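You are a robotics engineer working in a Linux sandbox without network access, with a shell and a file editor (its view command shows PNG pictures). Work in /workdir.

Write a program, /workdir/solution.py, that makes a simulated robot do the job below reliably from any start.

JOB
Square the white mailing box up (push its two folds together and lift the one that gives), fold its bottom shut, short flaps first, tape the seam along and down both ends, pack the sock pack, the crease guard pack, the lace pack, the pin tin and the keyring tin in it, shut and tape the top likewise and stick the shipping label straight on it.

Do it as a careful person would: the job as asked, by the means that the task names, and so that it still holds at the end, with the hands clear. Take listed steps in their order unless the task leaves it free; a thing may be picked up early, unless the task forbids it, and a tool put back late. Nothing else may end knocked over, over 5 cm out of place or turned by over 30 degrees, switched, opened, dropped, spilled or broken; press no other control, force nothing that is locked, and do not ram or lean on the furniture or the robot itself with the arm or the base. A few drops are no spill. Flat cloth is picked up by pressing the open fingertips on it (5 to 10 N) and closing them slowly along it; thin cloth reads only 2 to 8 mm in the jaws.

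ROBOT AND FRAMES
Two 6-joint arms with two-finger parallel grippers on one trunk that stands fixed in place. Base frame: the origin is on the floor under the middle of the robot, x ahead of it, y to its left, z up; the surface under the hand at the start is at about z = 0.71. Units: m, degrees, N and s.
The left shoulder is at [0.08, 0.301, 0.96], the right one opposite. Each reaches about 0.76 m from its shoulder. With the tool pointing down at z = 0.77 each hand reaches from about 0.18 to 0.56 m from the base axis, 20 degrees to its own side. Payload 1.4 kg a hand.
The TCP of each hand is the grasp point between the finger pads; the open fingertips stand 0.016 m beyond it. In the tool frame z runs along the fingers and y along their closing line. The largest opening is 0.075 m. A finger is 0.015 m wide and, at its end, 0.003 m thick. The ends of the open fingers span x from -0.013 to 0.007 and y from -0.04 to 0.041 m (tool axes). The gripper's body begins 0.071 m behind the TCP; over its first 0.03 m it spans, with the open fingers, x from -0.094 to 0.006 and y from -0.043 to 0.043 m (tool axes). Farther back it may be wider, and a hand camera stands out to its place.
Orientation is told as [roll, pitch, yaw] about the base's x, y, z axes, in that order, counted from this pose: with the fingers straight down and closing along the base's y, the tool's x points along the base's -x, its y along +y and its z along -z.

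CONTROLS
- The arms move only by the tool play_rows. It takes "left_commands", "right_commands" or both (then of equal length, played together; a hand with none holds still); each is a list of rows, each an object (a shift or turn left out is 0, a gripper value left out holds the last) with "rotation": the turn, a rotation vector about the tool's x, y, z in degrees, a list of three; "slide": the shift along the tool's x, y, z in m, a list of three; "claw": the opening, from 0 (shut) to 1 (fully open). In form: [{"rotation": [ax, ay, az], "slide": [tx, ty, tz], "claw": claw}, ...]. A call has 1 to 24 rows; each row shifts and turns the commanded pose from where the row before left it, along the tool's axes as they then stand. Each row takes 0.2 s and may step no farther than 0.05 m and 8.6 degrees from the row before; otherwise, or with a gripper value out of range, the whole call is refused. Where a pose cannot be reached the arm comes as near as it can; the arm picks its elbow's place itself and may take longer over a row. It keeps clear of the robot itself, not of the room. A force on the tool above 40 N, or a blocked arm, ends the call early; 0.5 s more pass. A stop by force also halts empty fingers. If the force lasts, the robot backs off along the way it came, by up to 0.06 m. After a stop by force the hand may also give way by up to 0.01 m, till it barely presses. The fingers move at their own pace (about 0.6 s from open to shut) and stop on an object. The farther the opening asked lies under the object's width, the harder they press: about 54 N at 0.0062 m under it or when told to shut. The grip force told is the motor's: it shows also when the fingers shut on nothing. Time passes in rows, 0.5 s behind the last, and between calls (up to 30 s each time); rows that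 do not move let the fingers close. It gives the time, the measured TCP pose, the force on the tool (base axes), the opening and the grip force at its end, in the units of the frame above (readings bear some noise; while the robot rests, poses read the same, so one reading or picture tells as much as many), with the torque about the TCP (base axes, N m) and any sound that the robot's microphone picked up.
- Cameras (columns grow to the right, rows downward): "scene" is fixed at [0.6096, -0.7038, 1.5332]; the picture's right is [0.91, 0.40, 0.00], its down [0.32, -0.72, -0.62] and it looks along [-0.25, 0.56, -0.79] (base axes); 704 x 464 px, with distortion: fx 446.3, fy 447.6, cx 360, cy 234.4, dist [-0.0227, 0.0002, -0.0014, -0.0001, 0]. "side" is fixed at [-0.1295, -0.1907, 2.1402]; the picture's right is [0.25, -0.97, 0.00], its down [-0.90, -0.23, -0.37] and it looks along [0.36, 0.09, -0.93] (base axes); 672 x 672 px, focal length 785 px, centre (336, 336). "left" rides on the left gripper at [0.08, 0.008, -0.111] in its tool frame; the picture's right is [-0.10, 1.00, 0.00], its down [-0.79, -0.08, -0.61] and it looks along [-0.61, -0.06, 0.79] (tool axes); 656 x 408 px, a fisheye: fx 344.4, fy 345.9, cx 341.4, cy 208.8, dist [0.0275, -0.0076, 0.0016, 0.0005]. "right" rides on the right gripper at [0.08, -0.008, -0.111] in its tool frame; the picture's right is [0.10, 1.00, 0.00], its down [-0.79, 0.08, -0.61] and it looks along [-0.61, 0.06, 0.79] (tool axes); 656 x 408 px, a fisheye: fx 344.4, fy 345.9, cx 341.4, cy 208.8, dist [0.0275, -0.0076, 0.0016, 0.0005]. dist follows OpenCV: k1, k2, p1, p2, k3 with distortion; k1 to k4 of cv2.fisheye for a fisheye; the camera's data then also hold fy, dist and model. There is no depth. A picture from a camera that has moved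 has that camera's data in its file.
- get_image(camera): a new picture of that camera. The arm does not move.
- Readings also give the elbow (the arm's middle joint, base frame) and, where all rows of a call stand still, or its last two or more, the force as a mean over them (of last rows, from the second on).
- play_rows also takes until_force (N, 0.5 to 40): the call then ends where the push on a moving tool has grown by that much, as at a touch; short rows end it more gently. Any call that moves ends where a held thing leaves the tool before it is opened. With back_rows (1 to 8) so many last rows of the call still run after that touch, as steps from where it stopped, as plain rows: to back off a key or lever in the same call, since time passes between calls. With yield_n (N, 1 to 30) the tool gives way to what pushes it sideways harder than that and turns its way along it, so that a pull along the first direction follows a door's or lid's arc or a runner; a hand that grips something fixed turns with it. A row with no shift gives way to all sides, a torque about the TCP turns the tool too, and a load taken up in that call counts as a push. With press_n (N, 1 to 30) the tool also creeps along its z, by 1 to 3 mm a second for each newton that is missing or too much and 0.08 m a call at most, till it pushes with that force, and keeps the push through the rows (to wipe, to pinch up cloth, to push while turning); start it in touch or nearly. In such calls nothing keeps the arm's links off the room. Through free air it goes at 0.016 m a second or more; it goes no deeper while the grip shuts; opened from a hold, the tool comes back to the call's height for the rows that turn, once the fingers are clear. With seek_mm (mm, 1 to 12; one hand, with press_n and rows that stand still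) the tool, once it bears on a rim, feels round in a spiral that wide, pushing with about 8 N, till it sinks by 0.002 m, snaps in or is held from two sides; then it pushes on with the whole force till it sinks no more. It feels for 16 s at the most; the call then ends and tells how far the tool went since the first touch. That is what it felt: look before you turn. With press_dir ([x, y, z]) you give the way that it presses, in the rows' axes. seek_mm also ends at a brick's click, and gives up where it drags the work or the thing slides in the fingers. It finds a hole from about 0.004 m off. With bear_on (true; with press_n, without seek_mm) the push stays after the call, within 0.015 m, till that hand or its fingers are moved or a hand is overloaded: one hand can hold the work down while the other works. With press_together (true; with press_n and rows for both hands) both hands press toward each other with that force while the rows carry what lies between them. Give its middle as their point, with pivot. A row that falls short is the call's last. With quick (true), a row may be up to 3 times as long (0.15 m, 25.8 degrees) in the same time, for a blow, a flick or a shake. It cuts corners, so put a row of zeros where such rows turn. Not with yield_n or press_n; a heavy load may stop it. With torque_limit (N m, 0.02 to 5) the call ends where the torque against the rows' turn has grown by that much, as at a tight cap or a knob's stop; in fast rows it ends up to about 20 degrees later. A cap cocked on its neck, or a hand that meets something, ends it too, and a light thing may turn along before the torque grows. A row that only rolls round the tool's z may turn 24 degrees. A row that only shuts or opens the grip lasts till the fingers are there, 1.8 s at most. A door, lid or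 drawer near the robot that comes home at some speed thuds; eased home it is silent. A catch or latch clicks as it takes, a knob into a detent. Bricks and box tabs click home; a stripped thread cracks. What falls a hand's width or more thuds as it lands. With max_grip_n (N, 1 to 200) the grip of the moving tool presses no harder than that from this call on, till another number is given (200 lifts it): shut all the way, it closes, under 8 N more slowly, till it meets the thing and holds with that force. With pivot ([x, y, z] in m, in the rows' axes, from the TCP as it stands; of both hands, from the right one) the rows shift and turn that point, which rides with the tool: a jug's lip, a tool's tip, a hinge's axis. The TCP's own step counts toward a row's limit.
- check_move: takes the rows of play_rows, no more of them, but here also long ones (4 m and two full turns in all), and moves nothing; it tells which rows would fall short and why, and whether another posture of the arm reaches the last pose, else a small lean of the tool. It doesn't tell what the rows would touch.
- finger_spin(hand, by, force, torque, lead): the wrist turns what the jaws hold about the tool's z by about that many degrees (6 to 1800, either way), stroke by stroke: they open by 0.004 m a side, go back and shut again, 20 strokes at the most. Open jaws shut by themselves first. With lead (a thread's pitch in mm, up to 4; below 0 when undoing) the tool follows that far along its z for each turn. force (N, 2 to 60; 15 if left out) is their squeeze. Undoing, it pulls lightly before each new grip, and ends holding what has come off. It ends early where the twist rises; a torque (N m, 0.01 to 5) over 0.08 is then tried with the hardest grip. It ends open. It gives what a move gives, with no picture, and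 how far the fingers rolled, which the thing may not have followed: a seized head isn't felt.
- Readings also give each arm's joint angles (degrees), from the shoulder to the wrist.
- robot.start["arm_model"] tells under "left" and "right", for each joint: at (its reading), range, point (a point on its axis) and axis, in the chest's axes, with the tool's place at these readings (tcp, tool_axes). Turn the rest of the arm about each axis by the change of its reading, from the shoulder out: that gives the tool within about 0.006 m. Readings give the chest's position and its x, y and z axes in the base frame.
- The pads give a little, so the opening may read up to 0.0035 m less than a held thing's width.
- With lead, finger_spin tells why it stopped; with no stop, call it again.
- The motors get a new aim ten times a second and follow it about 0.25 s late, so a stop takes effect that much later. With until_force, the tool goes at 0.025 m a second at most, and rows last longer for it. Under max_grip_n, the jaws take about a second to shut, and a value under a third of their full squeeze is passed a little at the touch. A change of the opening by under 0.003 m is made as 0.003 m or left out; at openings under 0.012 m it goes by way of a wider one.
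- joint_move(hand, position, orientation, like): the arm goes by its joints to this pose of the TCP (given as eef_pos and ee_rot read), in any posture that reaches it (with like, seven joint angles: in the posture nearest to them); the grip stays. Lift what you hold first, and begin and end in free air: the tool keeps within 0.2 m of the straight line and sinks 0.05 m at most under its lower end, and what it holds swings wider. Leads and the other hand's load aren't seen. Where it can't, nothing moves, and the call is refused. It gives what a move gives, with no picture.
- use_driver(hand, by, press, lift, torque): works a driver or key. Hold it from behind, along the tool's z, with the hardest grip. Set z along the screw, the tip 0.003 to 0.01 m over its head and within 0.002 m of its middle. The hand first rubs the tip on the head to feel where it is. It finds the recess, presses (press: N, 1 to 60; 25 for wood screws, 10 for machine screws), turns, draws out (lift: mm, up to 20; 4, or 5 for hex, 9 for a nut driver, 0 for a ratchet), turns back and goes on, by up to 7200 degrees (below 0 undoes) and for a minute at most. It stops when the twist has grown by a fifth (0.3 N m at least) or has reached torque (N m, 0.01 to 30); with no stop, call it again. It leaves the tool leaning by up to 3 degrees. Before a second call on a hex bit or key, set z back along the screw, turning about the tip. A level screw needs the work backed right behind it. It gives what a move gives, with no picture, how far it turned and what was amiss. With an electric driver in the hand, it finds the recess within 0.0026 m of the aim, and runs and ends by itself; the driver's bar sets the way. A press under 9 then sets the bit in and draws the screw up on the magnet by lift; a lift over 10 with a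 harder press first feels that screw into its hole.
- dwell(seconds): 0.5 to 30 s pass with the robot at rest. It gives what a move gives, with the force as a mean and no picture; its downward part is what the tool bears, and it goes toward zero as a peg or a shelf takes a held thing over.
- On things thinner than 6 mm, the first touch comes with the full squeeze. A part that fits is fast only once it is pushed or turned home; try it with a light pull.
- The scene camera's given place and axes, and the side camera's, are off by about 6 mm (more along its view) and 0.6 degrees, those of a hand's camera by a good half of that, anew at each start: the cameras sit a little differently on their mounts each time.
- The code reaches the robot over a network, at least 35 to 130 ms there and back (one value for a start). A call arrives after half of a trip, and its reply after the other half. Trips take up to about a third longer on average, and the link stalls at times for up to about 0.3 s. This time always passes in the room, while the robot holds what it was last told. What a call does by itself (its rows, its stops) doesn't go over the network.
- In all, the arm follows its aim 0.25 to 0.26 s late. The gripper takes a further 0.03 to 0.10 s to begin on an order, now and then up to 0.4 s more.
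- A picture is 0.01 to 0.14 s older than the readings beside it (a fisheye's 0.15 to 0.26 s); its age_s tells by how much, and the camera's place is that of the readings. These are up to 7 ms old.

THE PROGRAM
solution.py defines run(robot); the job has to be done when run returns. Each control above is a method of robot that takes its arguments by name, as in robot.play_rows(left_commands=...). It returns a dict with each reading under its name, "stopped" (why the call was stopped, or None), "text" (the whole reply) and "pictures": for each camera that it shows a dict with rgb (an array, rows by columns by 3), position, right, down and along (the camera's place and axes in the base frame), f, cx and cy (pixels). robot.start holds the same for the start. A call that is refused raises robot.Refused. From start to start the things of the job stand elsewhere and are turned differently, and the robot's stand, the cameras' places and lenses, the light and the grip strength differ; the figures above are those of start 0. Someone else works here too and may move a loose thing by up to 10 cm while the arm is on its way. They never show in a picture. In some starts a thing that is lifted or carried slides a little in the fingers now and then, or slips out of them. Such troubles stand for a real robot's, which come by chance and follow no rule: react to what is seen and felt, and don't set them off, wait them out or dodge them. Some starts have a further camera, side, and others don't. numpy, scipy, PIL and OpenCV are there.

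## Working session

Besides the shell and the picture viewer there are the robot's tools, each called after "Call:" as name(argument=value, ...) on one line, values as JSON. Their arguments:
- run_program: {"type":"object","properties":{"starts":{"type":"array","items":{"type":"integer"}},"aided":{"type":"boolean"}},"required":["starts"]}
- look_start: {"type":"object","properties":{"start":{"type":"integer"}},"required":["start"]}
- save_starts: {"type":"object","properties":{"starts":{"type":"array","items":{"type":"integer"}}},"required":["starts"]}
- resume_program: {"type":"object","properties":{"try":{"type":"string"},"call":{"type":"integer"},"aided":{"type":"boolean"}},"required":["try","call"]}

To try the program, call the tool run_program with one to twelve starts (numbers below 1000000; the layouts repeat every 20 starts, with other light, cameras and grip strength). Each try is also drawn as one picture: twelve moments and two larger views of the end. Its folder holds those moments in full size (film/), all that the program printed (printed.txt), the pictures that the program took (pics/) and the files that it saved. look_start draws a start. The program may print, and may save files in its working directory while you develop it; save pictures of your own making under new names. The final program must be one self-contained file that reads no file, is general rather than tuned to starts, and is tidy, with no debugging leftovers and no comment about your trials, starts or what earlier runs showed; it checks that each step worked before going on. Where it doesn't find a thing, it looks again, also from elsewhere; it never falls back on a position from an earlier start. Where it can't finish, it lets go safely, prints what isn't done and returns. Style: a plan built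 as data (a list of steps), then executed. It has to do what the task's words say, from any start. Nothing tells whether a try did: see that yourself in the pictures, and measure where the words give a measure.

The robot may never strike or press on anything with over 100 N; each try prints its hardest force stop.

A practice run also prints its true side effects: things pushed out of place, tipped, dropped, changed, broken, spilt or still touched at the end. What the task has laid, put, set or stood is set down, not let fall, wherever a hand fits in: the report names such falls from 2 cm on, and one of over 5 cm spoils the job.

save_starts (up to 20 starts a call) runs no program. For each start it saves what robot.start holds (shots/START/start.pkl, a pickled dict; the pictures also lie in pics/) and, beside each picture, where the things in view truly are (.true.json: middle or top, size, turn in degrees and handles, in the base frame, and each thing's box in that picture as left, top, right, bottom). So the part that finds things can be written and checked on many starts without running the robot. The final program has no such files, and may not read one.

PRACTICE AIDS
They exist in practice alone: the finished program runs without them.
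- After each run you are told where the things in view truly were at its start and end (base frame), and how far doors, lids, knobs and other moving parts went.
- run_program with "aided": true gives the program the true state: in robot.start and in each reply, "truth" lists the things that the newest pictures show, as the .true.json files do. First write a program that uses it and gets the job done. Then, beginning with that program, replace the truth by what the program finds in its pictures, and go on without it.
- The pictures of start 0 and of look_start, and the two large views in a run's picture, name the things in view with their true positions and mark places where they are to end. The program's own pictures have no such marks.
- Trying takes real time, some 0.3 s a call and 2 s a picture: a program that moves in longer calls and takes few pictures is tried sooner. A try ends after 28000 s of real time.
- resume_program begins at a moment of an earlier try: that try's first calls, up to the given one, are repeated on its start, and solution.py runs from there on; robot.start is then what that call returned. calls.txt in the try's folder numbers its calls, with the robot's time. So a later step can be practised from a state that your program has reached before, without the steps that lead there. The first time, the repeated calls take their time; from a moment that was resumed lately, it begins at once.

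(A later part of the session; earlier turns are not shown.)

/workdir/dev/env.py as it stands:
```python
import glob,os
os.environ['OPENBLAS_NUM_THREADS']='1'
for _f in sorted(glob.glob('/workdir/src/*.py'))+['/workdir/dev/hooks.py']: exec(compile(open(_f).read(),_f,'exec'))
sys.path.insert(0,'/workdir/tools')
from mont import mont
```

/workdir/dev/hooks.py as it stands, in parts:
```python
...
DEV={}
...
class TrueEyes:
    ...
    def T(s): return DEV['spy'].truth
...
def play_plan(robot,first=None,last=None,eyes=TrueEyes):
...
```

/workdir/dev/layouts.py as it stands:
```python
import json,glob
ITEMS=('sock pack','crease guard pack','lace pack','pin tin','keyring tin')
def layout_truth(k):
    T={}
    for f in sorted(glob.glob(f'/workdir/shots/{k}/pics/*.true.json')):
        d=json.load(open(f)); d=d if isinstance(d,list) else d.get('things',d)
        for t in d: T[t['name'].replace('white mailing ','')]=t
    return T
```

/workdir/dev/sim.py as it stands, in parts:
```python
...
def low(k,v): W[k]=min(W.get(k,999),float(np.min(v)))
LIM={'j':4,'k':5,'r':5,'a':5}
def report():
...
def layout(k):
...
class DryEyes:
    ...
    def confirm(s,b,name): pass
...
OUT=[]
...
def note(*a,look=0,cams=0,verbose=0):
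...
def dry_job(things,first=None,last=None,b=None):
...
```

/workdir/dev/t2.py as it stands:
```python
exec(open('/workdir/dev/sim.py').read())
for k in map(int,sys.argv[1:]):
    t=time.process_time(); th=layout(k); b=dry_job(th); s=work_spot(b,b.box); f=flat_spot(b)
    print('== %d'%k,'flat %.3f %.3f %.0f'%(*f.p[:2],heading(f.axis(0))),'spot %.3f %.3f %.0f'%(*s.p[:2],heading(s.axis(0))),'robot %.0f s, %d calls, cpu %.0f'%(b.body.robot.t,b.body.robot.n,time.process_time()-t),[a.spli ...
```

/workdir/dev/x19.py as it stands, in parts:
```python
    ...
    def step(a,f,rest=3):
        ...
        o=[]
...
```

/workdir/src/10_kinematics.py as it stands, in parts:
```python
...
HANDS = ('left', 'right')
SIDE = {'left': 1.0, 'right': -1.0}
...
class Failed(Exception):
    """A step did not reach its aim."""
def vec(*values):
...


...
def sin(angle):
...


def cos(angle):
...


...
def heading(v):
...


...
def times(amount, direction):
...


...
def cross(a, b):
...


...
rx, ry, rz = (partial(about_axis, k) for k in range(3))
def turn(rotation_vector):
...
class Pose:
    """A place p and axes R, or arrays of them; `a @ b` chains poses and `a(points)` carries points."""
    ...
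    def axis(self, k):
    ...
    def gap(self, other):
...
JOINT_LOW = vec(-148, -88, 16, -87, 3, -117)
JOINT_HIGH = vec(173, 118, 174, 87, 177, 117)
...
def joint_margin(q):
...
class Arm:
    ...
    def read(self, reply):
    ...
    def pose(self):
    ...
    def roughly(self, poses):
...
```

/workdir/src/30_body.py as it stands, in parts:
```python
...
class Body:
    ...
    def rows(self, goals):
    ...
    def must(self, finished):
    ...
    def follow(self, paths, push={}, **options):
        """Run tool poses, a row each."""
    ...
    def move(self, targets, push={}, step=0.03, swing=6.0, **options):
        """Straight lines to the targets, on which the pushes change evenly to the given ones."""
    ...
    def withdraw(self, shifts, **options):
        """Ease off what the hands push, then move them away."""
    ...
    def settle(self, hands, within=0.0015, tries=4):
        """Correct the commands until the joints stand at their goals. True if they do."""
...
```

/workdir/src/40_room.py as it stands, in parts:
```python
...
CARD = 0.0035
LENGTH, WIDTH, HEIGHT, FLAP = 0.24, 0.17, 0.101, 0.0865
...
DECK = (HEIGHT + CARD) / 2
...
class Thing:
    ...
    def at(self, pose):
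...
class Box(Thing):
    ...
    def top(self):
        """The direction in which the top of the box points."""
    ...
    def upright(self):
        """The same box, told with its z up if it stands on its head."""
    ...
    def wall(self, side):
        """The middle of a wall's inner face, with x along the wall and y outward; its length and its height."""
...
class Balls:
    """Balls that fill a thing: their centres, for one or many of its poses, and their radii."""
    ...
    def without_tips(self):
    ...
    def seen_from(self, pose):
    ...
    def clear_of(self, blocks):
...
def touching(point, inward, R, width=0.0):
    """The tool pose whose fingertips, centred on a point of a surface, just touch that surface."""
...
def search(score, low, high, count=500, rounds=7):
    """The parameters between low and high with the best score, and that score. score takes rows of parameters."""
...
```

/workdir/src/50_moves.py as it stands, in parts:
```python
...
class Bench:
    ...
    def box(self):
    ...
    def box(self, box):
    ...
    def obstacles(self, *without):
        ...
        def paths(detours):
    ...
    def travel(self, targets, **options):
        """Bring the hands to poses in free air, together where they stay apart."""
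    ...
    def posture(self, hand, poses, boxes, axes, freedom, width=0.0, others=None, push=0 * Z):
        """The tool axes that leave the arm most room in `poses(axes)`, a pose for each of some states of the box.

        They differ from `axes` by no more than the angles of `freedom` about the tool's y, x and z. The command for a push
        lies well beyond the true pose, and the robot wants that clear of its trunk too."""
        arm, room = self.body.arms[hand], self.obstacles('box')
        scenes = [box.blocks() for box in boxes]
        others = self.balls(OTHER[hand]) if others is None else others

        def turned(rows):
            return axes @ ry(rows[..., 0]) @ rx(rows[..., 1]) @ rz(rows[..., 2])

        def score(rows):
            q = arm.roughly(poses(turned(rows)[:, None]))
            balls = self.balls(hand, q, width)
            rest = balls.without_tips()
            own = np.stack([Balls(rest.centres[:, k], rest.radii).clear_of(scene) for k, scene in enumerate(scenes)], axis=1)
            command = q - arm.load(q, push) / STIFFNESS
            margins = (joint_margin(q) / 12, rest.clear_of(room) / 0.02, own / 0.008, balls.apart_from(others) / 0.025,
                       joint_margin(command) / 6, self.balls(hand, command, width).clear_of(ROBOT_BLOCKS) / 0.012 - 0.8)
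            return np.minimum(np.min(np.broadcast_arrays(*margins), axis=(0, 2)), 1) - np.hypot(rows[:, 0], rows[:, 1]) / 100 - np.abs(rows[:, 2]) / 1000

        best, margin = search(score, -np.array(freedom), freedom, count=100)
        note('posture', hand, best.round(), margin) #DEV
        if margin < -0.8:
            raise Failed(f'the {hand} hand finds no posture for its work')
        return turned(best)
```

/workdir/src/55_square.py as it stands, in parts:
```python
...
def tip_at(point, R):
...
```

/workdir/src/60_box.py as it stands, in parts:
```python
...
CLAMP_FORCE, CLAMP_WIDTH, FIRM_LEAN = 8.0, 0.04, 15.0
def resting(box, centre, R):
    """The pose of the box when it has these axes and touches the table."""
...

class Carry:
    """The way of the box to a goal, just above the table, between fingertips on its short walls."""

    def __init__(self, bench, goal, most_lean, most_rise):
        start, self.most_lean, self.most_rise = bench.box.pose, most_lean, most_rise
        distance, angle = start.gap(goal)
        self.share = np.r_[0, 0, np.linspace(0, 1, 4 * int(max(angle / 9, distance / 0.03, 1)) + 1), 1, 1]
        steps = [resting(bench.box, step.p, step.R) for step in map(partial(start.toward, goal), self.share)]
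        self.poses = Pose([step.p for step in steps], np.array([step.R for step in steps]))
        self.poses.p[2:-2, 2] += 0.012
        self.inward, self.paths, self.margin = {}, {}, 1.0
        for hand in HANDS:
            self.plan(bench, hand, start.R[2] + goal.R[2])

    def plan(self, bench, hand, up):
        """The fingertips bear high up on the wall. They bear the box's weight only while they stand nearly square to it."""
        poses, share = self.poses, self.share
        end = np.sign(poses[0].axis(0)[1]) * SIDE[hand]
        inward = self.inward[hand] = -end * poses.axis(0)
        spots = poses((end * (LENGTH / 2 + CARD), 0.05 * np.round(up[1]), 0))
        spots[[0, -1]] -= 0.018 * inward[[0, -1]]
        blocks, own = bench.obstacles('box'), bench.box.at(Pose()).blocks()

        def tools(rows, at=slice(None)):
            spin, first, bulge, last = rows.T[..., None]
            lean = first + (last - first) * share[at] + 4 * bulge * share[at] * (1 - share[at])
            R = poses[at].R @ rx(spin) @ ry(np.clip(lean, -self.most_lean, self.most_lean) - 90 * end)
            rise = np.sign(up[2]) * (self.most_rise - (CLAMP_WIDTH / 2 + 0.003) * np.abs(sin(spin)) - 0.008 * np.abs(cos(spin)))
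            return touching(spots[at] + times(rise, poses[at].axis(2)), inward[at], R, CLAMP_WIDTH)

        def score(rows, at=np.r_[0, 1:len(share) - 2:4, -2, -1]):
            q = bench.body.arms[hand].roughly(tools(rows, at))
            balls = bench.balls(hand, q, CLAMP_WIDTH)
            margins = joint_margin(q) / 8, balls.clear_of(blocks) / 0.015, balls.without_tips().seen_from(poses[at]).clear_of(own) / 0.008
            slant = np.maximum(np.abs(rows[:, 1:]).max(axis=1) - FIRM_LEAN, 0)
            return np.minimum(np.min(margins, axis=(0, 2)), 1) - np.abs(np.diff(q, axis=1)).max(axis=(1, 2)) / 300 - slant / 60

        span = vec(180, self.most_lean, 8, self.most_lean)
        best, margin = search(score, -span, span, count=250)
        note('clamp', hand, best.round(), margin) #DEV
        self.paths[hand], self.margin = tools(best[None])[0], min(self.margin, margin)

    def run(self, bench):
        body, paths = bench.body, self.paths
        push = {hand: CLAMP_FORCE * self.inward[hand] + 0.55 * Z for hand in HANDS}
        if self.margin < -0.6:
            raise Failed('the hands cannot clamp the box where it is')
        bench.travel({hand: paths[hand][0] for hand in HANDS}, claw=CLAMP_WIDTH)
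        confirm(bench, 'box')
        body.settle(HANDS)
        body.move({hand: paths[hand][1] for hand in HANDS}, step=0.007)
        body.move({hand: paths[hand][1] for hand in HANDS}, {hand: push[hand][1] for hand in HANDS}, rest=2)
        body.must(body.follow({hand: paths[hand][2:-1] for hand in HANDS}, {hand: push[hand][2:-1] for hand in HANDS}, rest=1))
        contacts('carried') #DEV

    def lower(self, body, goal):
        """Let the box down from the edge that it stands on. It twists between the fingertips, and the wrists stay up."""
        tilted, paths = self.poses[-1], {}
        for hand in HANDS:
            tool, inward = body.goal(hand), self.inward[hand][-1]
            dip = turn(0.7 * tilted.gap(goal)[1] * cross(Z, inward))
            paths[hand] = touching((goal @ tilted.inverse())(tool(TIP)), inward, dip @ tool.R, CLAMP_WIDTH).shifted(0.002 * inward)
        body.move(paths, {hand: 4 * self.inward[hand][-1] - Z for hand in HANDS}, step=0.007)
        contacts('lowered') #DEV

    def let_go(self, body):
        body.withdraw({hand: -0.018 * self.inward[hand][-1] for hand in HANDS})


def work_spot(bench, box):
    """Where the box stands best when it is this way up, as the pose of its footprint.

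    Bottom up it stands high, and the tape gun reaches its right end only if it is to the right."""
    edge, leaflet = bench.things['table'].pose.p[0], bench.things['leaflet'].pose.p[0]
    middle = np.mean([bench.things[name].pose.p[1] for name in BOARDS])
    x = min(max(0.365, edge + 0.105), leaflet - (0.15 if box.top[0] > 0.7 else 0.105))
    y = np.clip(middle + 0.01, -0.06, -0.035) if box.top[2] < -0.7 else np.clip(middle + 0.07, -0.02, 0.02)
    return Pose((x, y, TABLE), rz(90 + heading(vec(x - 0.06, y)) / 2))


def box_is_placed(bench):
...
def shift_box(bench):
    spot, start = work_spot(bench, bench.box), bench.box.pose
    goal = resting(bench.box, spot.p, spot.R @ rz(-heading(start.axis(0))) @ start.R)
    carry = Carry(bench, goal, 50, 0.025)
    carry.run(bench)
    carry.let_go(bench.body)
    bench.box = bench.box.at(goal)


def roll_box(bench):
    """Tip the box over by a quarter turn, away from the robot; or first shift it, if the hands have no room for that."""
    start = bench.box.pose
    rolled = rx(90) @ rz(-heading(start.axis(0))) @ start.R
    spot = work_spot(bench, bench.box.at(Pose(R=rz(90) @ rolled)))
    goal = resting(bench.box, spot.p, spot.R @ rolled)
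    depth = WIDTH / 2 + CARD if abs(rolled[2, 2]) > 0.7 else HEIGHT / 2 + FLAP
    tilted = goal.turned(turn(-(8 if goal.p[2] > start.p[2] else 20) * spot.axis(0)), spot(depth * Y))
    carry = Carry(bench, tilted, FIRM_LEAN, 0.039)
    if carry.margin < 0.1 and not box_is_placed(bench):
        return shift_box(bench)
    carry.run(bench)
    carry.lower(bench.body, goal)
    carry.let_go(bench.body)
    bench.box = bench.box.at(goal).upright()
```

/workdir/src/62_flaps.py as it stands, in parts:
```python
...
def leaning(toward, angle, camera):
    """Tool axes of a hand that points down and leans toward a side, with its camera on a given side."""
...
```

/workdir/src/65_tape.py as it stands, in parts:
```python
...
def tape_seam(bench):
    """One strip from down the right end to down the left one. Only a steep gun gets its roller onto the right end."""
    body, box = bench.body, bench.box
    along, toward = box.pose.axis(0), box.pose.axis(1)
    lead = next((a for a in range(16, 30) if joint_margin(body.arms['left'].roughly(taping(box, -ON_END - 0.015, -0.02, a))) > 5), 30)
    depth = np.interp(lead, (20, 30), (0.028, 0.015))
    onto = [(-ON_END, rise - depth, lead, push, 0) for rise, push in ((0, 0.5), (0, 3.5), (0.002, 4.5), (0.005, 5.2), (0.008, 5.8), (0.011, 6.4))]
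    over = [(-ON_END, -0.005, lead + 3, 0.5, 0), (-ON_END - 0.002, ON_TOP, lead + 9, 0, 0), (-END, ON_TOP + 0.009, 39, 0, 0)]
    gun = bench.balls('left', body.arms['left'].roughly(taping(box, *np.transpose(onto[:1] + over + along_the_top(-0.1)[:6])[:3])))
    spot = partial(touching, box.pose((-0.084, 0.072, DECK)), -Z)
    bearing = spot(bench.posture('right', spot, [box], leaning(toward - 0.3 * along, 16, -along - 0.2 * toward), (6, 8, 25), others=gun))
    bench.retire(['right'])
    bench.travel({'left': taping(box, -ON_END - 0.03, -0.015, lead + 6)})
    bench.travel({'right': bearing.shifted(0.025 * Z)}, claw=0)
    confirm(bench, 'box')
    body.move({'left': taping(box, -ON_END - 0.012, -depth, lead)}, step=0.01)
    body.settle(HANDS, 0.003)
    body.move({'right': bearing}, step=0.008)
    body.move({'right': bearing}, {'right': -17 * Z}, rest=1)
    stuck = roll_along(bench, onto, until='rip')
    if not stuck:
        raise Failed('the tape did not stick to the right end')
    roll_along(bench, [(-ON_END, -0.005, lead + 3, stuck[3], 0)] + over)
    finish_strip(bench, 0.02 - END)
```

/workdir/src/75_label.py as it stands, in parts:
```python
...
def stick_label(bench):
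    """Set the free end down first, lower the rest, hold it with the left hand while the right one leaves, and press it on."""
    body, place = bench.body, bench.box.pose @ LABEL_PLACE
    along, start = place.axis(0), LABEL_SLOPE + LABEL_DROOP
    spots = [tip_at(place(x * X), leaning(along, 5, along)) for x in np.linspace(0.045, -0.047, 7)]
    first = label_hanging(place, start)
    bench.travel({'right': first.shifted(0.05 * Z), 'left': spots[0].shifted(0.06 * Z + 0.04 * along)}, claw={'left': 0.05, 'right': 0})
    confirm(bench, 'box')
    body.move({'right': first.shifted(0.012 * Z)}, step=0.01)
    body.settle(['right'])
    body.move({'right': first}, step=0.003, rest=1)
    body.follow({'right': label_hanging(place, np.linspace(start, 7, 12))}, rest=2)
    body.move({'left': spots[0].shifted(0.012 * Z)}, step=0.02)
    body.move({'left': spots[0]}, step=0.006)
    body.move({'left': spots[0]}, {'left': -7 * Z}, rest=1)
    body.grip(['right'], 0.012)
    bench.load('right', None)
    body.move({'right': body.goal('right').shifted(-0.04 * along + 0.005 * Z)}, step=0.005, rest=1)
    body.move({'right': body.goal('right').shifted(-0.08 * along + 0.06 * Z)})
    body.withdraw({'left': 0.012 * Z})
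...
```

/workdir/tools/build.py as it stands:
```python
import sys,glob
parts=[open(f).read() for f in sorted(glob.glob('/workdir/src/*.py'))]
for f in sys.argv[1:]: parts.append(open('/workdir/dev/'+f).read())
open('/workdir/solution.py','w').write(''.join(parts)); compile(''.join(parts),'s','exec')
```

```bash
cd /workdir; python3 - <<'E'
p='src/65_tape.py'; s=open(p).read()
s=s.replace("""    spot = partial(touching, box.pose((-0.084, 0.072, DECK)), -Z)
    bearing = spot(bench.posture('right', spot, [box], leaning(toward - 0.3 * along, 16, -along - 0.2 * toward), (6, 8, 25), others=gun))
""","""    spot, weight = partial(touching, box.pose((-0.084, 0.075, DECK)), -Z), (14 if box.top[2] > 0 else 17) * -Z
    bearing = spot(bench.posture('right', spot, [box], leaning(toward, 12, -along), (15, 12, 35), others=gun, push=weight))
""").replace("{'right': -17 * Z}","{'right': weight}")
open(p,'w').write(s)
p='src/75_label.py'; s=open(p).read()
s=s.replace("""    spots = [tip_at(place(x * X), leaning(along, 5, along)) for x in np.linspace(0.045, -0.047, 7)]
""","""    pressing = partial(touching, place(times(np.linspace(0.045, -0.047, 7), X)), -Z)
    spots = list(pressing(bench.posture('left', pressing, [bench.box], leaning(along, 5, along), (25, 0, 0), 0.056, push=-7 * Z)))
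""")
open(p,'w').write(s)
p='src/50_moves.py'; s=open(p).read()
s=s.replace("""            own = np.stack([Balls(rest.centres[:, k], rest.radii).clear_of(scene) for k, scene in enumerate(scenes)], axis=1)
""","""            parts = np.split(rest.centres, len(scenes), axis=1)
            own = np.hstack([Balls(part, rest.radii).clear_of(scene) for part, scene in zip(parts, scenes)])
""")
s=s.replace("a pose for each of some states of the box.","which are shared out among some states of the box.")
open(p,'w').write(s)
p='src/60_box.py'; s=open(p).read()
i,j=s.index('class Carry'),s.index('def work_spot')
s=s[:i]+'''class Carry:
    """The way of the box, just above the table, between fingertips on its short walls.

    It comes down `tilted` on an edge, and from there it twists between the fingertips to its goal while the wrists stay up."""

    def __init__(self, bench, tilted, goal, most_lean, most_rise):
        start, self.most_lean, self.most_rise = bench.box.pose, most_lean, most_rise
        distance, angle = start.gap(tilted)
        self.share = np.r_[0, 0, np.linspace(0, 1, 4 * int(max(angle / 9, distance / 0.03, 1)) + 1), 1, 1, 1]
        steps = [resting(bench.box, step.p, step.R) for step in map(partial(start.toward, tilted), self.share[:-2])] + [goal] * 2
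        self.poses = Pose([step.p for step in steps], np.array([step.R for step in steps]))
        self.poses.p[2:-3, 2] += 0.012
        self.inward, self.paths, self.margin = {}, {}, 1.0
        for hand in HANDS:
            self.plan(bench, hand, start.R[2] + tilted.R[2])

    def plan(self, bench, hand, up):
        """The fingertips bear high up on the wall. They carry weight only while they stand nearly square to it."""
        poses, share = self.poses, self.share
        end = np.sign(poses[0].axis(0)[1]) * SIDE[hand]
        inward = self.inward[hand] = -end * poses.axis(0)
        spots = poses((end * (LENGTH / 2 + CARD), 0.05 * np.round(up[1]), 0))
        spots[[0, -1]] -= 0.018 * inward[[0, -1]]
        frames = poses.R.copy()
        frames[-2:] = turn(0.7 * poses[-3].gap(poses[-1])[1] * cross(Z, inward[-1])) @ frames[-3]
        blocks, own = bench.obstacles('box'), bench.box.at(Pose()).blocks()

        def tools(rows, at=slice(None)):
            spin, first, bulge, last = rows.T[..., None]
            lean = first + (last - first) * share[at] + 4 * bulge * share[at] * (1 - share[at])
            R = frames[at] @ rx(spin) @ ry(np.clip(lean, -self.most_lean, self.most_lean) - 90 * end)
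            rise = np.sign(up[2]) * (self.most_rise - (CLAMP_WIDTH / 2 + 0.003) * np.abs(sin(spin)) - 0.008 * np.abs(cos(spin)))
            return touching(spots[at] + times(rise, poses[at].axis(2)), inward[at], R, CLAMP_WIDTH)

        def score(rows, at=np.r_[0, 2:len(share) - 3:4, -3, -2, -1]):
            q = bench.body.arms[hand].roughly(tools(rows, at))
            balls = bench.balls(hand, q, CLAMP_WIDTH)
            margins = joint_margin(q) / 8, balls.clear_of(blocks) / 0.015, balls.without_tips().seen_from(poses[at]).clear_of(own) / 0.008
            slant = np.maximum(np.abs(rows[:, 1:]).max(axis=1) - FIRM_LEAN, 0)
            return np.minimum(np.min(margins, axis=(0, 2)), 1) - np.abs(np.diff(q, axis=1)).max(axis=(1, 2)) / 300 - slant / 60

        span = vec(180, self.most_lean, 8, self.most_lean)
        best, margin = search(score, -span, span, count=200)
        note('clamp', hand, best.round(), margin) #DEV
        self.paths[hand], self.margin = tools(best[None])[0], min(self.margin, margin)

    def run(self, bench):
        if self.margin < -0.6:
            raise Failed('the hands cannot clamp the box where it is')
        body = bench.body

        def tools(at):
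            return {hand: path[at] for hand, path in self.paths.items()}

        def pushes(at, force, lift):
            return {hand: force * inward[at] + lift * Z for hand, inward in self.inward.items()}

        bench.travel(tools(0), claw=CLAMP_WIDTH)
        confirm(bench, 'box')
        body.settle(HANDS)
        body.move(tools(1), step=0.007)
        body.move(tools(1), pushes(1, CLAMP_FORCE, 0.55), rest=2)
        body.must(body.follow(tools(slice(2, -2)), pushes(slice(2, -2), CLAMP_FORCE, 0.55), rest=1))
        body.move(tools(-2), pushes(-2, CLAMP_FORCE / 2, -1), step=0.007)
        body.withdraw(pushes(-1, -0.018, 0))
        bench.box = bench.box.at(self.poses[-1]).upright()


'''+s[j:]
s=s.replace("""    Bottom up it stands high, and the tape gun reaches its right end only if it is to the right.\"\"\"""","""    Bottom up it stands so high that the tape gun reaches both its ends only along one line.\"\"\"""")
s=s.replace("y = np.clip(middle + 0.01, -0.06, -0.035) if","y = 0.8 * (x - 0.42) if")
s=s.replace("rz(90 + heading(vec(x - 0.06, y)) / 2))","rz(90 + heading(vec(x - 0.06, y)) / 2 + 4 * (box.top[2] < -0.7)))")
s=s.replace("""    carry = Carry(bench, goal, 50, 0.025)
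    carry.run(bench)
    carry.let_go(bench.body)
    bench.box = bench.box.at(goal)
""","""    Carry(bench, goal, goal, 50, 0.025).run(bench)
""")
s=s.replace("""    carry = Carry(bench, tilted, FIRM_LEAN, 0.039)
    if carry.margin < 0.1 and not box_is_placed(bench):
        return shift_box(bench)
    carry.run(bench)
    carry.lower(bench.body, goal)
    carry.let_go(bench.body)
    bench.box = bench.box.at(goal).upright()
""","""    carry = Carry(bench, tilted, goal, FIRM_LEAN, 0.039)
    if carry.margin > 0.1 or box_is_placed(bench):
        carry.run(bench)
    else:
        shift_box(bench)
""")
open(p,'w').write(s)
p='dev/sim.py'; s=open(p).read()
s=s.replace("LIM={'j':4,'k':5,'r':5,'a':5}","LIM={'j':4,'k':9,'r':5,'a':5}")
open(p,'w').write(s)
E
grep -n "__iter__\|__getitem__\|__len__" src/10_kinematics.py; time python3 dev/t2.py 12 7 & python3 dev/t2.py 18 5 > /tmp/o2; wait; cat /tmp/o2
```

```text
110:    def __getitem__(self, index):
turn the box bottom up: the left hand cannot reach where it has to go
== 12 flat 0.306 0.026 90 spot 0.300 0.020 92 robot 128 s, 62 calls, cpu 21 ['draw']
   turn the box bottom up| clamp left [-142.  -15.    5.  -15.] 0.07932
   turn the box bottom up| clamp right [-41.  12.   1. -15.] -0.9671
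   turn the box bottom up| clamp left [-160.  -15.   -1.  -15.] 0.04302
STOPPED could not turn the box bottom up
turn the box bottom up: jl 2 jr 4 kl28@0.90 -9 kl28@0.95 -0 rr:label -0
== 7 flat 0.412 -0.139 86 spot 0.415 -0.020 88 robot 1039 s, 494 calls, cpu 117 ['draw']
turn the box bottom up: jl 3
fold the long bottom flaps: jr 2
   pack the sock pack| packing sock pack [-168.3   -2.1    0.3    0.8   -0.    -5.8    2.1   -1.1   30. ] -0.1109
   pack the crease guard pack| packing crease guard pack [174.2  -0.2   0.2   0.9  -0.   14.9   1.3  -2.2  16.9] -0.2456
   pack the keyring tin| packing keyring tin [138.1  -8.9   0.    0.4   0.   17.2  -0.    0.2  10.3] 0.09105
== 18 flat 0.350 0.043 100 spot 0.365 0.020 92 robot 1053 s, 497 calls, cpu 123 ['draw']
   turn the box top up| clamp right [-107.    9.    6.   15.] -0.5653
turn the box top up: jr 1 rr:tape -5
   pack the crease guard pack| packing crease guard pack [-163.4   -0.2    0.2    0.6    1.4   16.7    0.6   -4.    18.8] -0.5526
pack the crease guard pack: rl:sock 5
   pack the keyring tin| packing keyring tin [22.6 -8.5  0.   0.3  0.8 17.3 -0.3  1.4  4.9] -0.03313
tape the top seam: apart -2 kr21@0.85 8
== 5 flat 0.335 -0.132 85 spot 0.365 -0.020 88 robot 1072 s, 506 calls, cpu 123 ['draw']
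   pack the crease guard pack| packing crease guard pack [161.8   0.3   0.1   0.9   0.3  16.1   0.4  -3.8  21.1] -0.4207
   pack the pin tin| packing pin tin [180.   -0.3  -0.1   0.6  -2.   17.4  -0.2   0.4  17.6] 0.0337
   pack the keyring tin| packing keyring tin [155.4  -5.1   0.2   0.5  -3.   17.9   5.7  -0.2  -0. ] -0.3863
tape the top seam: apart -5 kr21@0.90 7
real	2m52.003s
user	1m59.537s
sys	0m19.213s
```

```bash
cd /workdir; cat > dev/t17.py <<'E'
exec(open('/workdir/dev/sim.py').read())
_run=Carry.run
def run_(s,b):
    for h in HANDS:
        q=b.body.arms[h].roughly(s.paths[h]); m=np.minimum(q-JOINT_LOW,JOINT_HIGH-q); B=b.balls(h,q,CLAMP_WIDTH)
        print(h,'%.2f'%s.margin,m.min(1).round().astype(int)[np.r_[0:len(q)-3:4,-3,-2,-1]],m.argmin(1)[np.r_[0:len(q)-3:4,-3,-2,-1]]+1,'min',m.min().round(),'room',(1000*B.clear_of(b.obstacles('box'))).round().astype(int)[np.r_[0:len(q)-3:4,-3,-2,-1]])
    return _run(s,b)
Carry.run=run_
for k in map(int,sys.argv[1:]): dry_job(layout(k),last='bottom up'); print(*OUT,sep='\n')
E
python3 dev/t17.py 12 & python3 dev/t17.py 7 0 > /tmp/o2; wait; cat /tmp/o2
```

```text
left 0.90 [ 8 20 21 15 10 10 11] [4 4 5 5 5 5 5] min 8.0 room [67 95 90 85 81 81 80]
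right 0.90 [12 13 12 12 13 13 12] [3 3 3 3 3 3 5] min 12.0 room [20 22 25 31 34 34 47]
left 0.04 [ 3  7 10 12 13 14 14 13  8  4  2  6 14] [5 5 5 5 5 5 5 6 6 6 6 6 6] min -2.0 room [  6  22  44  56  72  86 100 113 109  87  69  45  39]
right 0.04 [ 8 11  9  9  9 10 12 14 16 13 13 20 15] [5 5 5 5 5 5 5 5 5 4 4 4 4] min 2.0 room [10 32 49 63 75 84 85 70 53 34 12 33 27]
turn the box bottom up: the left hand cannot reach where it has to go
   turn the box bottom up| clamp left [-142.  -15.    5.  -15.] 0.07932
   turn the box bottom up| clamp right [-41.  12.   1. -15.] -0.9671
   turn the box bottom up| clamp left [-160.  -15.   -1.  -15.] 0.04302
STOPPED could not turn the box bottom up
turn the box bottom up: jl 2 jr 4 kl28@0.90 -9 kl28@0.95 -0 rr:label -0
left 0.66 [ 6  9  7  6  6  6  7  9 10 12 13 16 14] [5 5 5 5 5 4 5 5 5 5 5 5 5] min 4.0 room [ 62  86  97 100 109 120 127 115 100  82  60  51  51]
right 0.66 [ 8  6  7  7  8  8  8  9  8  7  7 13  7] [5 5 5 5 5 4 4 4 4 4 4 4 4] min 6.0 room [39 60 68 75 83 90 95 97 97 94 84 91 73]
turn the box bottom up: jl 3
left 0.58 [ 6  8 10 12 13 13 13 13 12  8  7  6 14] [5 5 5 5 5 5 5 5 6 6 6 6 6] min 6.0 room [ 36  55  70  82  96 111 124 124 111  94  73  66  63]
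right 0.58 [ 9 11 10 10 10 10 12 13 15 11 10 17 12] [5 5 5 5 5 5 5 5 5 4 4 4 4] min 8.0 room [ 56  76  94  98 101 103 103  88  72  52  29  34  33]
```

```bash
cd /workdir; sed -i 's/at=np.r_\[0, 2:len(share) - 3:4, -3, -2, -1\]/at=np.r_[0, 1, 4:len(share) - 4:4, -3, -2, -1]/' src/60_box.py; python3 dev/t17.py 12 & python3 dev/t17.py 1 14 > /tmp/o2; wait; cat /tmp/o2
```

```text
left 0.91 [ 8 22 19 15 11 11 12] [4 4 5 5 5 5 5] min 8.0 room [65 96 91 87 79 79 79]
right 0.91 [10 11  9  9 10 10 12] [3 3 3 3 3 3 5] min 9.0 room [18 16 15 20 23 23 34]
left 0.03 [ 2 11  9  7  5  4  2  2  2  2  2  5  4] [6 5 5 5 5 5 5 5 5 5 5 5 5] min 2.0 room [ 45  46  77  99 114 122 123 123 114  89  70  37  20]
right 0.03 [ 8 10  8  7  7  9 10 12 15 12 12 19 14] [5 5 5 5 5 5 5 5 5 4 4 4 4] min 5.0 room [ 9 30 47 60 71 79 71 59 45 30 10 32 26]
   turn the box bottom up| clamp left [-142.  -15.    3.  -15.] 0.08423
   turn the box bottom up| clamp right [-36.  15.  -2. -15.] -1.002
   turn the box bottom up| clamp left [66. 15. -3.  3.] 0.02799
turn the box bottom up: jl 1
left 0.79 [11 13 11 10  9  8  8  8  8  8  9 14 15] [5 5 5 5 5 5 5 5 5 5 5 5 5] min 8.0 room [ 43  46  71  86  94 100 104 105 101  95  79  64  68]
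right 0.79 [ 7  9 10 10 11 12 14 15 15  8  7 15  9] [5 5 5 5 5 5 5 5 4 4 4 4 4] min 5.0 room [ 63  86  98 116 120 115 106  94  77  57  34  53  41]

left 0.74 [12 14 12 11 10  9  9  8  8  8  8 13 14] [5 5 5 5 5 5 5 5 5 5 5 5 5] min 8.0 room [ 38  60  76  88  98 104 108 109 106  90  70  52  61]
right 0.74 [ 7  9  9 10 11 13 14 15 14  8  7 14  9] [5 5 5 5 5 5 5 5 4 4 4 4 4] min 5.0 room [ 63  86 100 116 116 111 104  91  75  55  32  51  39]
```

```bash
cd /workdir; echo 'def run(robot): play_plan(robot)' > dev/full.py; python3 tools/build.py hooks.py full.py
du -sh state runs
```

```text
16M	state
1.8G	runs
```

Call:
run_program(starts=[100,112,107], aided=true)

```text
start 100: the program ran to its end; ended at 1602 s after 911 calls; force stops 0; side effects: none; picture: runs/084_start100/film.png
truly, at the start (base frame, m): white mailing box middle [0.335, 0.035, 0.712], turned -90.0 degrees; sock pack middle [0.445, 0.37, 0.735], turned -90.0 degrees; white mailing box inside top [0.29, 0.035, 0.798], turned -90.0 degrees; crease guard pack middle [0.35, 0.375, 0.733], turned -90.0 degrees; lace pack middle [0.26, 0.38, 0.729], turned -90.0 degrees; pin tin middle [0.405, 0.25, 0.729], turned -90.0 degrees; keyring tin middle [0.29, 0.255, 0.727], turned -90.0 degrees; shipping label middle [0.37, -0.512, 0.791], turned -90.0 degrees; prize board middle [0.35, 0.325, 0.713], turned -90.0 degrees; white mailing box front bottom flap middle [0.241, 0.035, 0.712], turned to 0.0 degrees (shut 90.0, open 0.0); white mailing box back bottom flap middle [0.241, -0.135, 0.722], turned to 0.0 degrees (shut 90.0, open 0.0); white mailing box left bottom flap middle [0.245, 0.07, 0.719], turned to 0.0 degrees (shut 90.0, open 0.0); white mailing box back wall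 middle [0.335, -0.135, 0.722], turned to 178.0 degrees (shut 90.0, open 0.0); white mailing box left wall middle [0.335, 0.07, 0.719], turned to 2.0 degrees (shut 90.0, open 0.0); white mailing box right bottom flap middle [0.245, -0.17, 0.715], turned to -0.0 degrees (shut 90.0, open 0.0); white mailing box right wall middle [0.335, -0.17, 0.715], turned to 2.0 degrees (shut 90.0, open 0.0)
truly, at the end (base frame, m): white mailing box middle [0.449, 0.017, 0.762], turned -88.0 degrees; sock pack middle [0.328, 0.029, 0.736], turned -88.0 degrees; white mailing box inside top [0.363, 0.015, 0.718], turned -88.0 degrees; crease guard pack middle [0.397, 0.037, 0.733], turned 95.0 degrees; lace pack middle [0.317, 0.03, 0.768], turned -85.0 degrees; pin tin middle [0.398, 0.008, 0.762], turned -69.0 degrees; keyring tin middle [0.403, 0.063, 0.763], turned -63.0 degrees; shipping label middle [0.407, 0.016, 0.815], turned 1.0 degrees; label feeder middle [0.396, -0.512, 0.753], turned -90.0 degrees; red tape gun middle [0.381, -0.372, 0.745], turned -1.0 degrees; tan work board middle [0.365, -0.44, 0.713], turned -90.0 degrees; prize board middle [0.35, 0.325, 0.713], turned -90.0 degrees; red t-shirt middle [0.474, 0.629, 0.75], its own corners (two of the hem, then the upper outer ends) [[0.555, 0.584, 0.716], [0.387, 0.559, 0.726], [0.41, 0.616, 0.715], [0.51, 0.629, 0.715]], the middle of its top edge [0.387, 0.689, 0.72], 19% lying open; white mailing box left wall middle [0.359, 0.137, 0.762], turned to 90.4 degrees (shut 90.0, open 0.0); white mailing box left top flap middle [0.36, 0.094, 0.809], turned to 89.9 degrees (shut 90.0, open 0.0); white mailing box right wall middle [0.367, -0.107, 0.762], turned to 90.4 degrees (shut 90.0, open 0.0)
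truly, parts that move: white mailing box front bottom flap turns from 90 (shut) to 0 (open) degrees: 0 at the start, -0.1 to 90.3 on the way, 90 at the end; white mailing box back bottom flap turns from 90 (shut) to 0 (open) degrees: 0 at the start, -1.7 to 90.3 on the way, 90 at the end; white mailing box left bottom flap turns from 90 (shut) to 0 (open) degrees: 0 at the start, 0 to 149.4 on the way, 89.7 at the end; white mailing box back wall turns from 90 (shut) to 0 (open) degrees: 178 at the start, 75.4 to 178 on the way, 89.6 at the end; white mailing box left wall turns from 90 (shut) to 0 (open) degrees: 2 at the start, 2 to 135 on the way, 90.4 at the end; white mailing box right bottom flap turns from 90 (shut) to 0 (open) degrees: -0 at the start, -0 to 148.9 on the way, 89.7 at the end; white mailing box right wall turns from 90 (shut) to 0 (open) degrees: 2 at the start, 2 to 135 on the way, 90.4 at the end; white mailing box left top flap turns from 90 (shut) to 0 (open) degrees: 0 at the start, -1.5 to 106.8 on the way, 89.9 at the end
ing_tin#0 call 542 time 954.9 cpu 99
    packing keyring tin [-25.6  -9.2  -0.    0.8   0.4  14.5  -0.    2.    7.2] 0.6642
    laid 0.0525 [ 5.792 -0.618  8.853]
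    found keyring tin 0.404 0.063 0.763 yaw -62.0 off 9 mm 1.1 deg
== MARK fold_the_short_top_flaps#0 call 573 time 999.9 cpu 104
    found box 0.364 0.014 0.762 yaw 91.5 cor 90 top [ 0. -0.  1.] 64,91,1,0 90,90,90,90 off 0 mm 0.1 deg
== MARK tuck_the_far_flap_over_the_short_ones#0 call 601 time 1045.6 cpu 107
    posture right [25.  0.  0.] 0.5254
    found box 0.363 0.015 0.762 yaw 91.9 cor 90 top [-0. -0.  1.] 84,91,1,26 90,90,90,90 off 1 mm 0.4 deg
== MARK fold_the_long_top_flaps#0 call 626 time 1094.7 cpu 111
    posture left [-0. -1. 14.] 0.9779
    posture right [-0.  0.  1.] 0.9947
    found box 0.363 0.015 0.762 yaw 91.9 cor 90 top [-0.  0.  1.] 88,91,52,53 90,90,90,90 off 0 mm 0.1 deg
== MARK take_the_tape_gun#0 call 652 time 1139.6 cpu 114
    found tape gun 0.409 -0.360 0.745 yaw -1.0 off 0 mm 0.0 deg
    meet [  0.526   0.035   1.243 -74.44   27.475 115.425] 1.046
    offered
== MARK tack_the_top_flaps_down#0 call 690 time 1208.4 cpu 119
  !! 721 1260.2 play_rows {'heard': 'snap, rip, snap, rip'} None
    found box 0.363 0.015 0.762 yaw 91.9 cor 90 top [-0.  0.  1.] 90,91,90,90 90,90,90,90 off 0 mm 0.0 deg
== MARK tape_the_top_seam#0 call 728 time 1271.2 cpu 122
    posture right [-15.  11.  -2.] 0.4646
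  !! 730 1282.1 play_rows {'heard': 'snap'} None
tape the top seam: the tape gun ran off the box
  !! 773 1357.6 play_rows {'heard': 'snap'} None
    found box 0.363 0.015 0.762 yaw 91.9 cor 90 top [0. 0. 1.] 90,91,90,90 90,90,90,90 off 0 mm 0.1 deg
== MARK tape_the_top_seam#1 call 776 time 1357.6 cpu 128
    posture right [-15.  11.  -2.] 0.4773
  !! 818 1437.6 play_rows {'heard': 'snap'} None
    found box 0.363 0.015 0.762 yaw 91.9 cor 90 top [-0.  0.  1.] 90,91,90,90 90,90,90,90 off 0 mm 0.1 deg
== MARK put_the_tape_gun_back#0 call 827 time 1454.8 cpu 135
    meet [  0.526   0.035   1.243 -74.44   27.475 115.425] 1.046
    offered
    found tape gun 0.418 -0.363 0.745 yaw -1.0 off 20 mm 1.0 deg
== MARK take_the_label#0 call 857 time 1515.6 cpu 140
    found label feeder 0.370 -0.512 0.791 yaw 0.0 off 0 mm 0.0 deg
== MARK stick_the_label_on#0 call 876 time 1537.2 cpu 141
    posture left [0. 0. 0.] 1
    found box 0.363 0.015 0.762 yaw 91.9 cor 90 top [-0.  0.  1.] 90,91,90,90 90,90,90,90 off 0 mm 0.1 deg
    label [ -1. -44.   0.] -0.852 0
== MARK end call 911 time 1602.2 cpu 142

start 112: the program ran to its end; ended at 351 s after 214 calls; force stops 0; side effects: none; picture: runs/084_start112/film.png
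truly, at the start (base frame, m): white mailing box middle [0.231, 0.14, 0.712], turned -80.0 degrees; sock pack middle [0.395, 0.47, 0.735], turned -90.0 degrees; white mailing box inside top [0.187, 0.133, 0.798], turned -80.0 degrees; crease guard pack middle [0.3, 0.475, 0.733], turned -90.0 degrees; lace pack middle [0.21, 0.48, 0.729], turned -90.0 degrees; pin tin middle [0.355, 0.35, 0.729], turned -90.0 degrees; keyring tin middle [0.24, 0.355, 0.727], turned -90.0 degrees; shipping label middle [0.311, -0.44, 0.791], turned -90.0 degrees; white mailing box back wall middle [0.26, -0.027, 0.722], turned to 178.0 degrees (shut 90.0, open 0.0); white mailing box back top flap middle [0.353, -0.011, 0.722], turned to 0.0 degrees (shut 90.0, open 0.0); white mailing box back bottom flap middle [0.168, -0.043, 0.722], turned to 0.0 degrees (shut 90.0, open 0.0); prize board middle [0.3, 0.425, 0.713], turned -90.0 degrees; white mailing box front top flap middle [0.324, 0.157, 0.712], turned to 0.0 degrees (shut 90.0, open 0.0); white mailing box left wall middle [0.225, 0.175, 0.719], turned to 2.0 degrees (shut 90.0, open 0.0); white mailing box front bottom flap middle [0.139, 0.124, 0.712], turned to 0.0 degrees (shut 90.0, open 0.0); white mailing box left top flap middle [0.314, 0.19, 0.719], turned to 0.0 degrees (shut 90.0, open 0.0)
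truly, at the end (base frame, m): white mailing box middle [0.31, 0.128, 0.712], turned -91.0 degrees; sock pack middle [0.395, 0.47, 0.735], turned -90.0 degrees; white mailing box inside top [0.265, 0.129, 0.798], turned -91.0 degrees; crease guard pack middle [0.3, 0.475, 0.733], turned -90.0 degrees; lace pack middle [0.21, 0.48, 0.729], turned -90.0 degrees; pin tin middle [0.355, 0.35, 0.729], turned -90.0 degrees; keyring tin middle [0.24, 0.355, 0.727], turned -90.0 degrees; shipping label middle [0.311, -0.44, 0.791], turned -90.0 degrees; white mailing box left bottom flap middle [0.222, 0.21, 0.789], turned to -0.0 degrees (shut 90.0, open 0.0); white mailing box back bottom flap middle [0.214, 0.046, 0.863], turned to -0.0 degrees (shut 90.0, open 0.0); white mailing box left wall middle [0.312, 0.207, 0.789], turned to 60.5 degrees (shut 90.0, open 0.0); white mailing box back wall middle [0.308, 0.044, 0.863], turned to 119.5 degrees (shut 90.0, open 0.0); white mailing box left top flap middle [0.402, 0.205, 0.788], turned to 0.3 degrees (shut 90.0, open 0.0); white mailing box front bottom flap middle [0.216, 0.13, 0.712], turned to 0.0 degrees (shut 90.0, open 0.0); white mailing box back top flap middle [0.402, 0.042, 0.863], turned to 0.4 degrees (shut 90.0, open 0.0); white mailing box right bottom flap middle [0.216, -0.034, 0.787], turned to -0.0 degrees (shut 90.0, open 0.0)
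truly, parts that move: white mailing box back wall turns from 90 (shut) to 0 (open) degrees: 178 at the start, 75.2 to 178 on the way, 119.5 at the end; white mailing box back top flap turns from 90 (shut) to 0 (open) degrees: 0 at the start, 0 to 0.5 on the way, 0.4 at the end; white mailing box back bottom flap turns from 90 (shut) to 0 (open) degrees: 0 at the start, 0 to 0 on the way, -0 at the end; white mailing box front top flap turns from 90 (shut) to 0 (open) degrees: 0 at the start, 0 to 0 on the way, 0 at the end; white mailing box left wall turns from 90 (shut) to 0 (open) degrees: 2 at the start, 2 to 135 on the way, 60.5 at the end; white mailing box front bottom flap turns from 90 (shut) to 0 (open) degrees: 0 at the start, 0 to 0 on the way, 0 at the end; white mailing box left top flap turns from 90 (shut) to 0 (open) degrees: 0 at the start, 0 to 0.4 on the way, 0.3 at the end; white mailing box right top flap turns from 90 (shut) to 0 (open) degrees: -0 at the start, -0.1 to -0 on the way, -0.1 at the end
 0.309 0.087 0.788 yaw 88.6 cor 119 top [ 1. -0.  0.] 0,-0,0,0 -0,-0,-0,0 off 67 mm 3.7 deg
== MARK turn_the_box_bottom_up#4 call 176 time 291.5 cpu 35
    clamp left [-140.  -15.    3.  -15.] -0.2425
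    clamp right [-120.   15.    4.   15.] -1.211
    clamp left [-88. -15.  -2. -11.] 0.9453
    clamp right [-112.   15.    2.   15.] 0.9389
  !! 177 300.9 play_rows {'head pan, tilt': [3.7, 67.7]} None
  !! 178 301.9 play_rows {'head pan, tilt': [3.7, 67.7]} None
  !! 182 303.3 play_rows {'head pan, tilt': [3.7, 67.7]} None
  !! 183 304.5 play_rows {'head pan, tilt': [3.7, 67.7]} None
  !! 184 305.7 play_rows {'head pan, tilt': [3.7, 67.7]} None
  !! 185 306.9 play_rows {'head pan, tilt': [3.7, 67.7]} None
  !! 186 308.5 play_rows {'head pan, tilt': [3.7, 67.7]} None
  !! 187 311.3 play_rows {'head pan, tilt': [3.7, 67.7]} None
  !! 188 312.4 play_rows {'head pan, tilt': [3.7, 67.7]} None
  !! 189 313.4 play_rows {'head pan, tilt': [3.7, 67.7]} None
  !! 190 314.4 play_rows {'head pan, tilt': [3.7, 67.7]} None
  !! 191 321.8 play_rows {'head pan, tilt': [3.7, 67.7]} None
    found box 0.309 0.086 0.788 yaw 88.6 cor 119 top [ 1. -0.  0.] 0,-0,0,0 -0,-0,-0,0 off 67 mm 3.8 deg
== MARK turn_the_box_bottom_up#5 call 194 time 321.8 cpu 42
    clamp left [-140.  -15.    3.  -15.] -0.2442
    clamp right [-120.   15.    7.   14.] -1.222
    clamp left [-88. -15.  -2. -11.] 0.9452
    clamp right [-109.   14.    2.   15.] 0.9375
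  !! 195 330.9 play_rows {'head pan, tilt': [3.7, 67.7]} None
  !! 196 331.9 play_rows {'head pan, tilt': [3.7, 67.7]} None
  !! 200 333.1 play_rows {'head pan, tilt': [3.7, 67.7]} None
  !! 201 334.3 play_rows {'head pan, tilt': [3.7, 67.7]} None
  !! 202 335.5 play_rows {'head pan, tilt': [3.7, 67.7]} None
  !! 203 336.6 play_rows {'head pan, tilt': [3.7, 67.7]} None
  !! 204 337.8 play_rows {'head pan, tilt': [3.7, 67.7]} None
  !! 205 339.1 play_rows {'head pan, tilt': [3.7, 67.7]} None
  !! 206 340.7 play_rows {'head pan, tilt': [3.7, 67.7]} None
  !! 207 343.5 play_rows {'head pan, tilt': [3.7, 67.7]} None
  !! 208 344.5 play_rows {'head pan, tilt': [3.7, 67.7]} None
  !! 209 345.4 play_rows {'head pan, tilt': [3.7, 67.7]} None
  !! 210 346.4 play_rows {'head pan, tilt': [3.7, 67.7]} None
  !! 211 350.6 play_rows {'head pan, tilt': [3.7, 67.7]} None
    found box 0.309 0.086 0.788 yaw 88.6 cor 120 top [ 1. -0. -0.] 0,-0,0,0 -0,-0,-0,0 off 66 mm 3.7 deg
STOPPED could not turn the box bottom up
== MARK stopped call 214 time 350.6 cpu 47

start 107: the program crashed; ended at 59 s after 34 calls; force stops 0; side effects: none; picture: runs/084_start107/film.png
truly, at the start (base frame, m): white mailing box middle [0.465, -0.11, 0.712], turned -87.0 degrees; sock pack middle [0.507, 0.147, 0.735], turned 179.0 degrees; white mailing box inside top [0.42, -0.113, 0.798], turned -87.0 degrees; crease guard pack middle [0.513, 0.242, 0.733], turned 179.0 degrees; lace pack middle [0.519, 0.332, 0.729], turned 179.0 degrees; pin tin middle [0.387, 0.189, 0.729], turned 179.0 degrees; keyring tin middle [0.394, 0.304, 0.727], turned 179.0 degrees; shipping label middle [0.51, -0.62, 0.791], turned -90.0 degrees; white mailing box back bottom flap middle [0.381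, -0.285, 0.722], turned to 0.0 degrees (shut 90.0, open 0.0); white mailing box front bottom flap middle [0.371, -0.116, 0.712], turned to 0.0 degrees (shut 90.0, open 0.0); white mailing box left bottom flap middle [0.373, -0.081, 0.719], turned to 0.0 degrees (shut 90.0, open 0.0); white mailing box back wall middle [0.475, -0.28, 0.722], turned to 178.0 degrees (shut 90.0, open 0.0); white mailing box left wall middle [0.463, -0.075, 0.719], turned to 2.0 degrees (shut 90.0, open 0.0); white mailing box back top flap middle [0.568, -0.274, 0.722], turned to 0.0 degrees (shut 90.0, open 0.0); white mailing box front top flap middle [0.558, -0.105, 0.712], turned to 0.0 degrees (shut 90.0, open 0.0); white mailing box left top flap middle [0.552, -0.07, 0.719], turned to 0.0 degrees (shut 90.0, open 0.0)
truly, at the end (base frame, m): white mailing box middle [0.465, -0.11, 0.712], turned -87.0 degrees; sock pack middle [0.507, 0.147, 0.735], turned 179.0 degrees; white mailing box inside top [0.42, -0.113, 0.798], turned -87.0 degrees; crease guard pack middle [0.513, 0.242, 0.733], turned 179.0 degrees; lace pack middle [0.519, 0.332, 0.729], turned 179.0 degrees; pin tin middle [0.387, 0.189, 0.729], turned 179.0 degrees; keyring tin middle [0.394, 0.304, 0.727], turned 179.0 degrees; shipping label middle [0.51, -0.62, 0.791], turned -90.0 degrees; white mailing box back bottom flap middle [0.381, -0.285, 0.722], turned to 0.0 degrees (shut 90.0, open 0.0); red tape gun middle [0.502, -0.473, 0.745], turned 0.0 degrees; white mailing box back wall middle [0.475, -0.28, 0.722], turned to 178.0 degrees (shut 90.0, open 0.0); tan work board middle [0.504, -0.548, 0.713], turned -90.0 degrees; prize board middle [0.463, 0.243, 0.713], turned 179.0 degrees; label feeder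 middle [0.536, -0.62, 0.753], turned -90.0 degrees; red t-shirt middle [0.624, 0.529, 0.75], its own corners (two of the hem, then the upper outer ends) [[0.705, 0.484, 0.716], [0.537, 0.459, 0.726], [0.56, 0.516, 0.715], [0.66, 0.529, 0.715]], the middle of its top edge [0.537, 0.589, 0.72], 19% lying open; white mailing box back top flap middle [0.568, -0.274, 0.722], turned to 0.0 degrees (shut 90.0, open 0.0)
truly, parts that move: white mailing box back bottom flap turns from 90 (shut) to 0 (open) degrees: 0 at the start, 0 to 0 on the way, 0 at the end; white mailing box front bottom flap turns from 90 (shut) to 0 (open) degrees: 0 at the start, 0 to 0 on the way, 0 at the end; white mailing box left bottom flap turns from 90 (shut) to 0 (open) degrees: 0 at the start, 0 to 0 on the way, 0 at the end; white mailing box back wall turns from 90 (shut) to 0 (open) degrees: 178 at the start, 178 to 178 on the way, 178 at the end; white mailing box left wall turns from 90 (shut) to 0 (open) degrees: 2 at the start, 2 to 2 on the way, 2 at the end; white mailing box back top flap turns from 90 (shut) to 0 (open) degrees: 0 at the start, 0 to 0 on the way, 0 at the end; white mailing box front top flap turns from 90 (shut) to 0 (open) degrees: 0 at the start, 0 to 0 on the way, 0 at the end; white mailing box left top flap turns from 90 (shut) to 0 (open) degrees: 0 at the start, 0 to 0 on the way, 0 at the end
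== MARK find_the_things_on_the_table#0 call 0 time 0.0 cpu 0
Traceback (most recent call last):
  File "solution.py", line 2215, in run
    def run(robot): play_plan(robot)
                    ~~~~~~~~~^^^^^^^
  File "solution.py", line 2202, in play_plan
    try: achieve(bench,PLAN[i])
         ~~~~~~~^^^^^^^^^^^^^^^
  File "solution.py", line 2003, in achieve
    step.act(bench)
    ~~~~~~~~^^^^^^^
  File "solution.py", line 1085, in survey_table
    def survey_table(bench): return DEV['eyes'].survey_table(bench)
                                    ~~~~~~~~~~~~~~~~~~~~~~~~^^^^^^^
  File "solution.py", line 2167, in survey_table
    true={n:true_thing(n,s.T()) for n in ALL()}; s.record('survey',None,bench,views,true)
            ~~~~~~~~~~^^^^^^^^^
  File "solution.py", line 2146, in true_thing
    foot=flat(T['mailing box leaflet'],90)@Pose((-.103,0,-.133))
              ~^^^^^^^^^^^^^^^^^^^^^^^
KeyError: 'mailing box leaflet'
```

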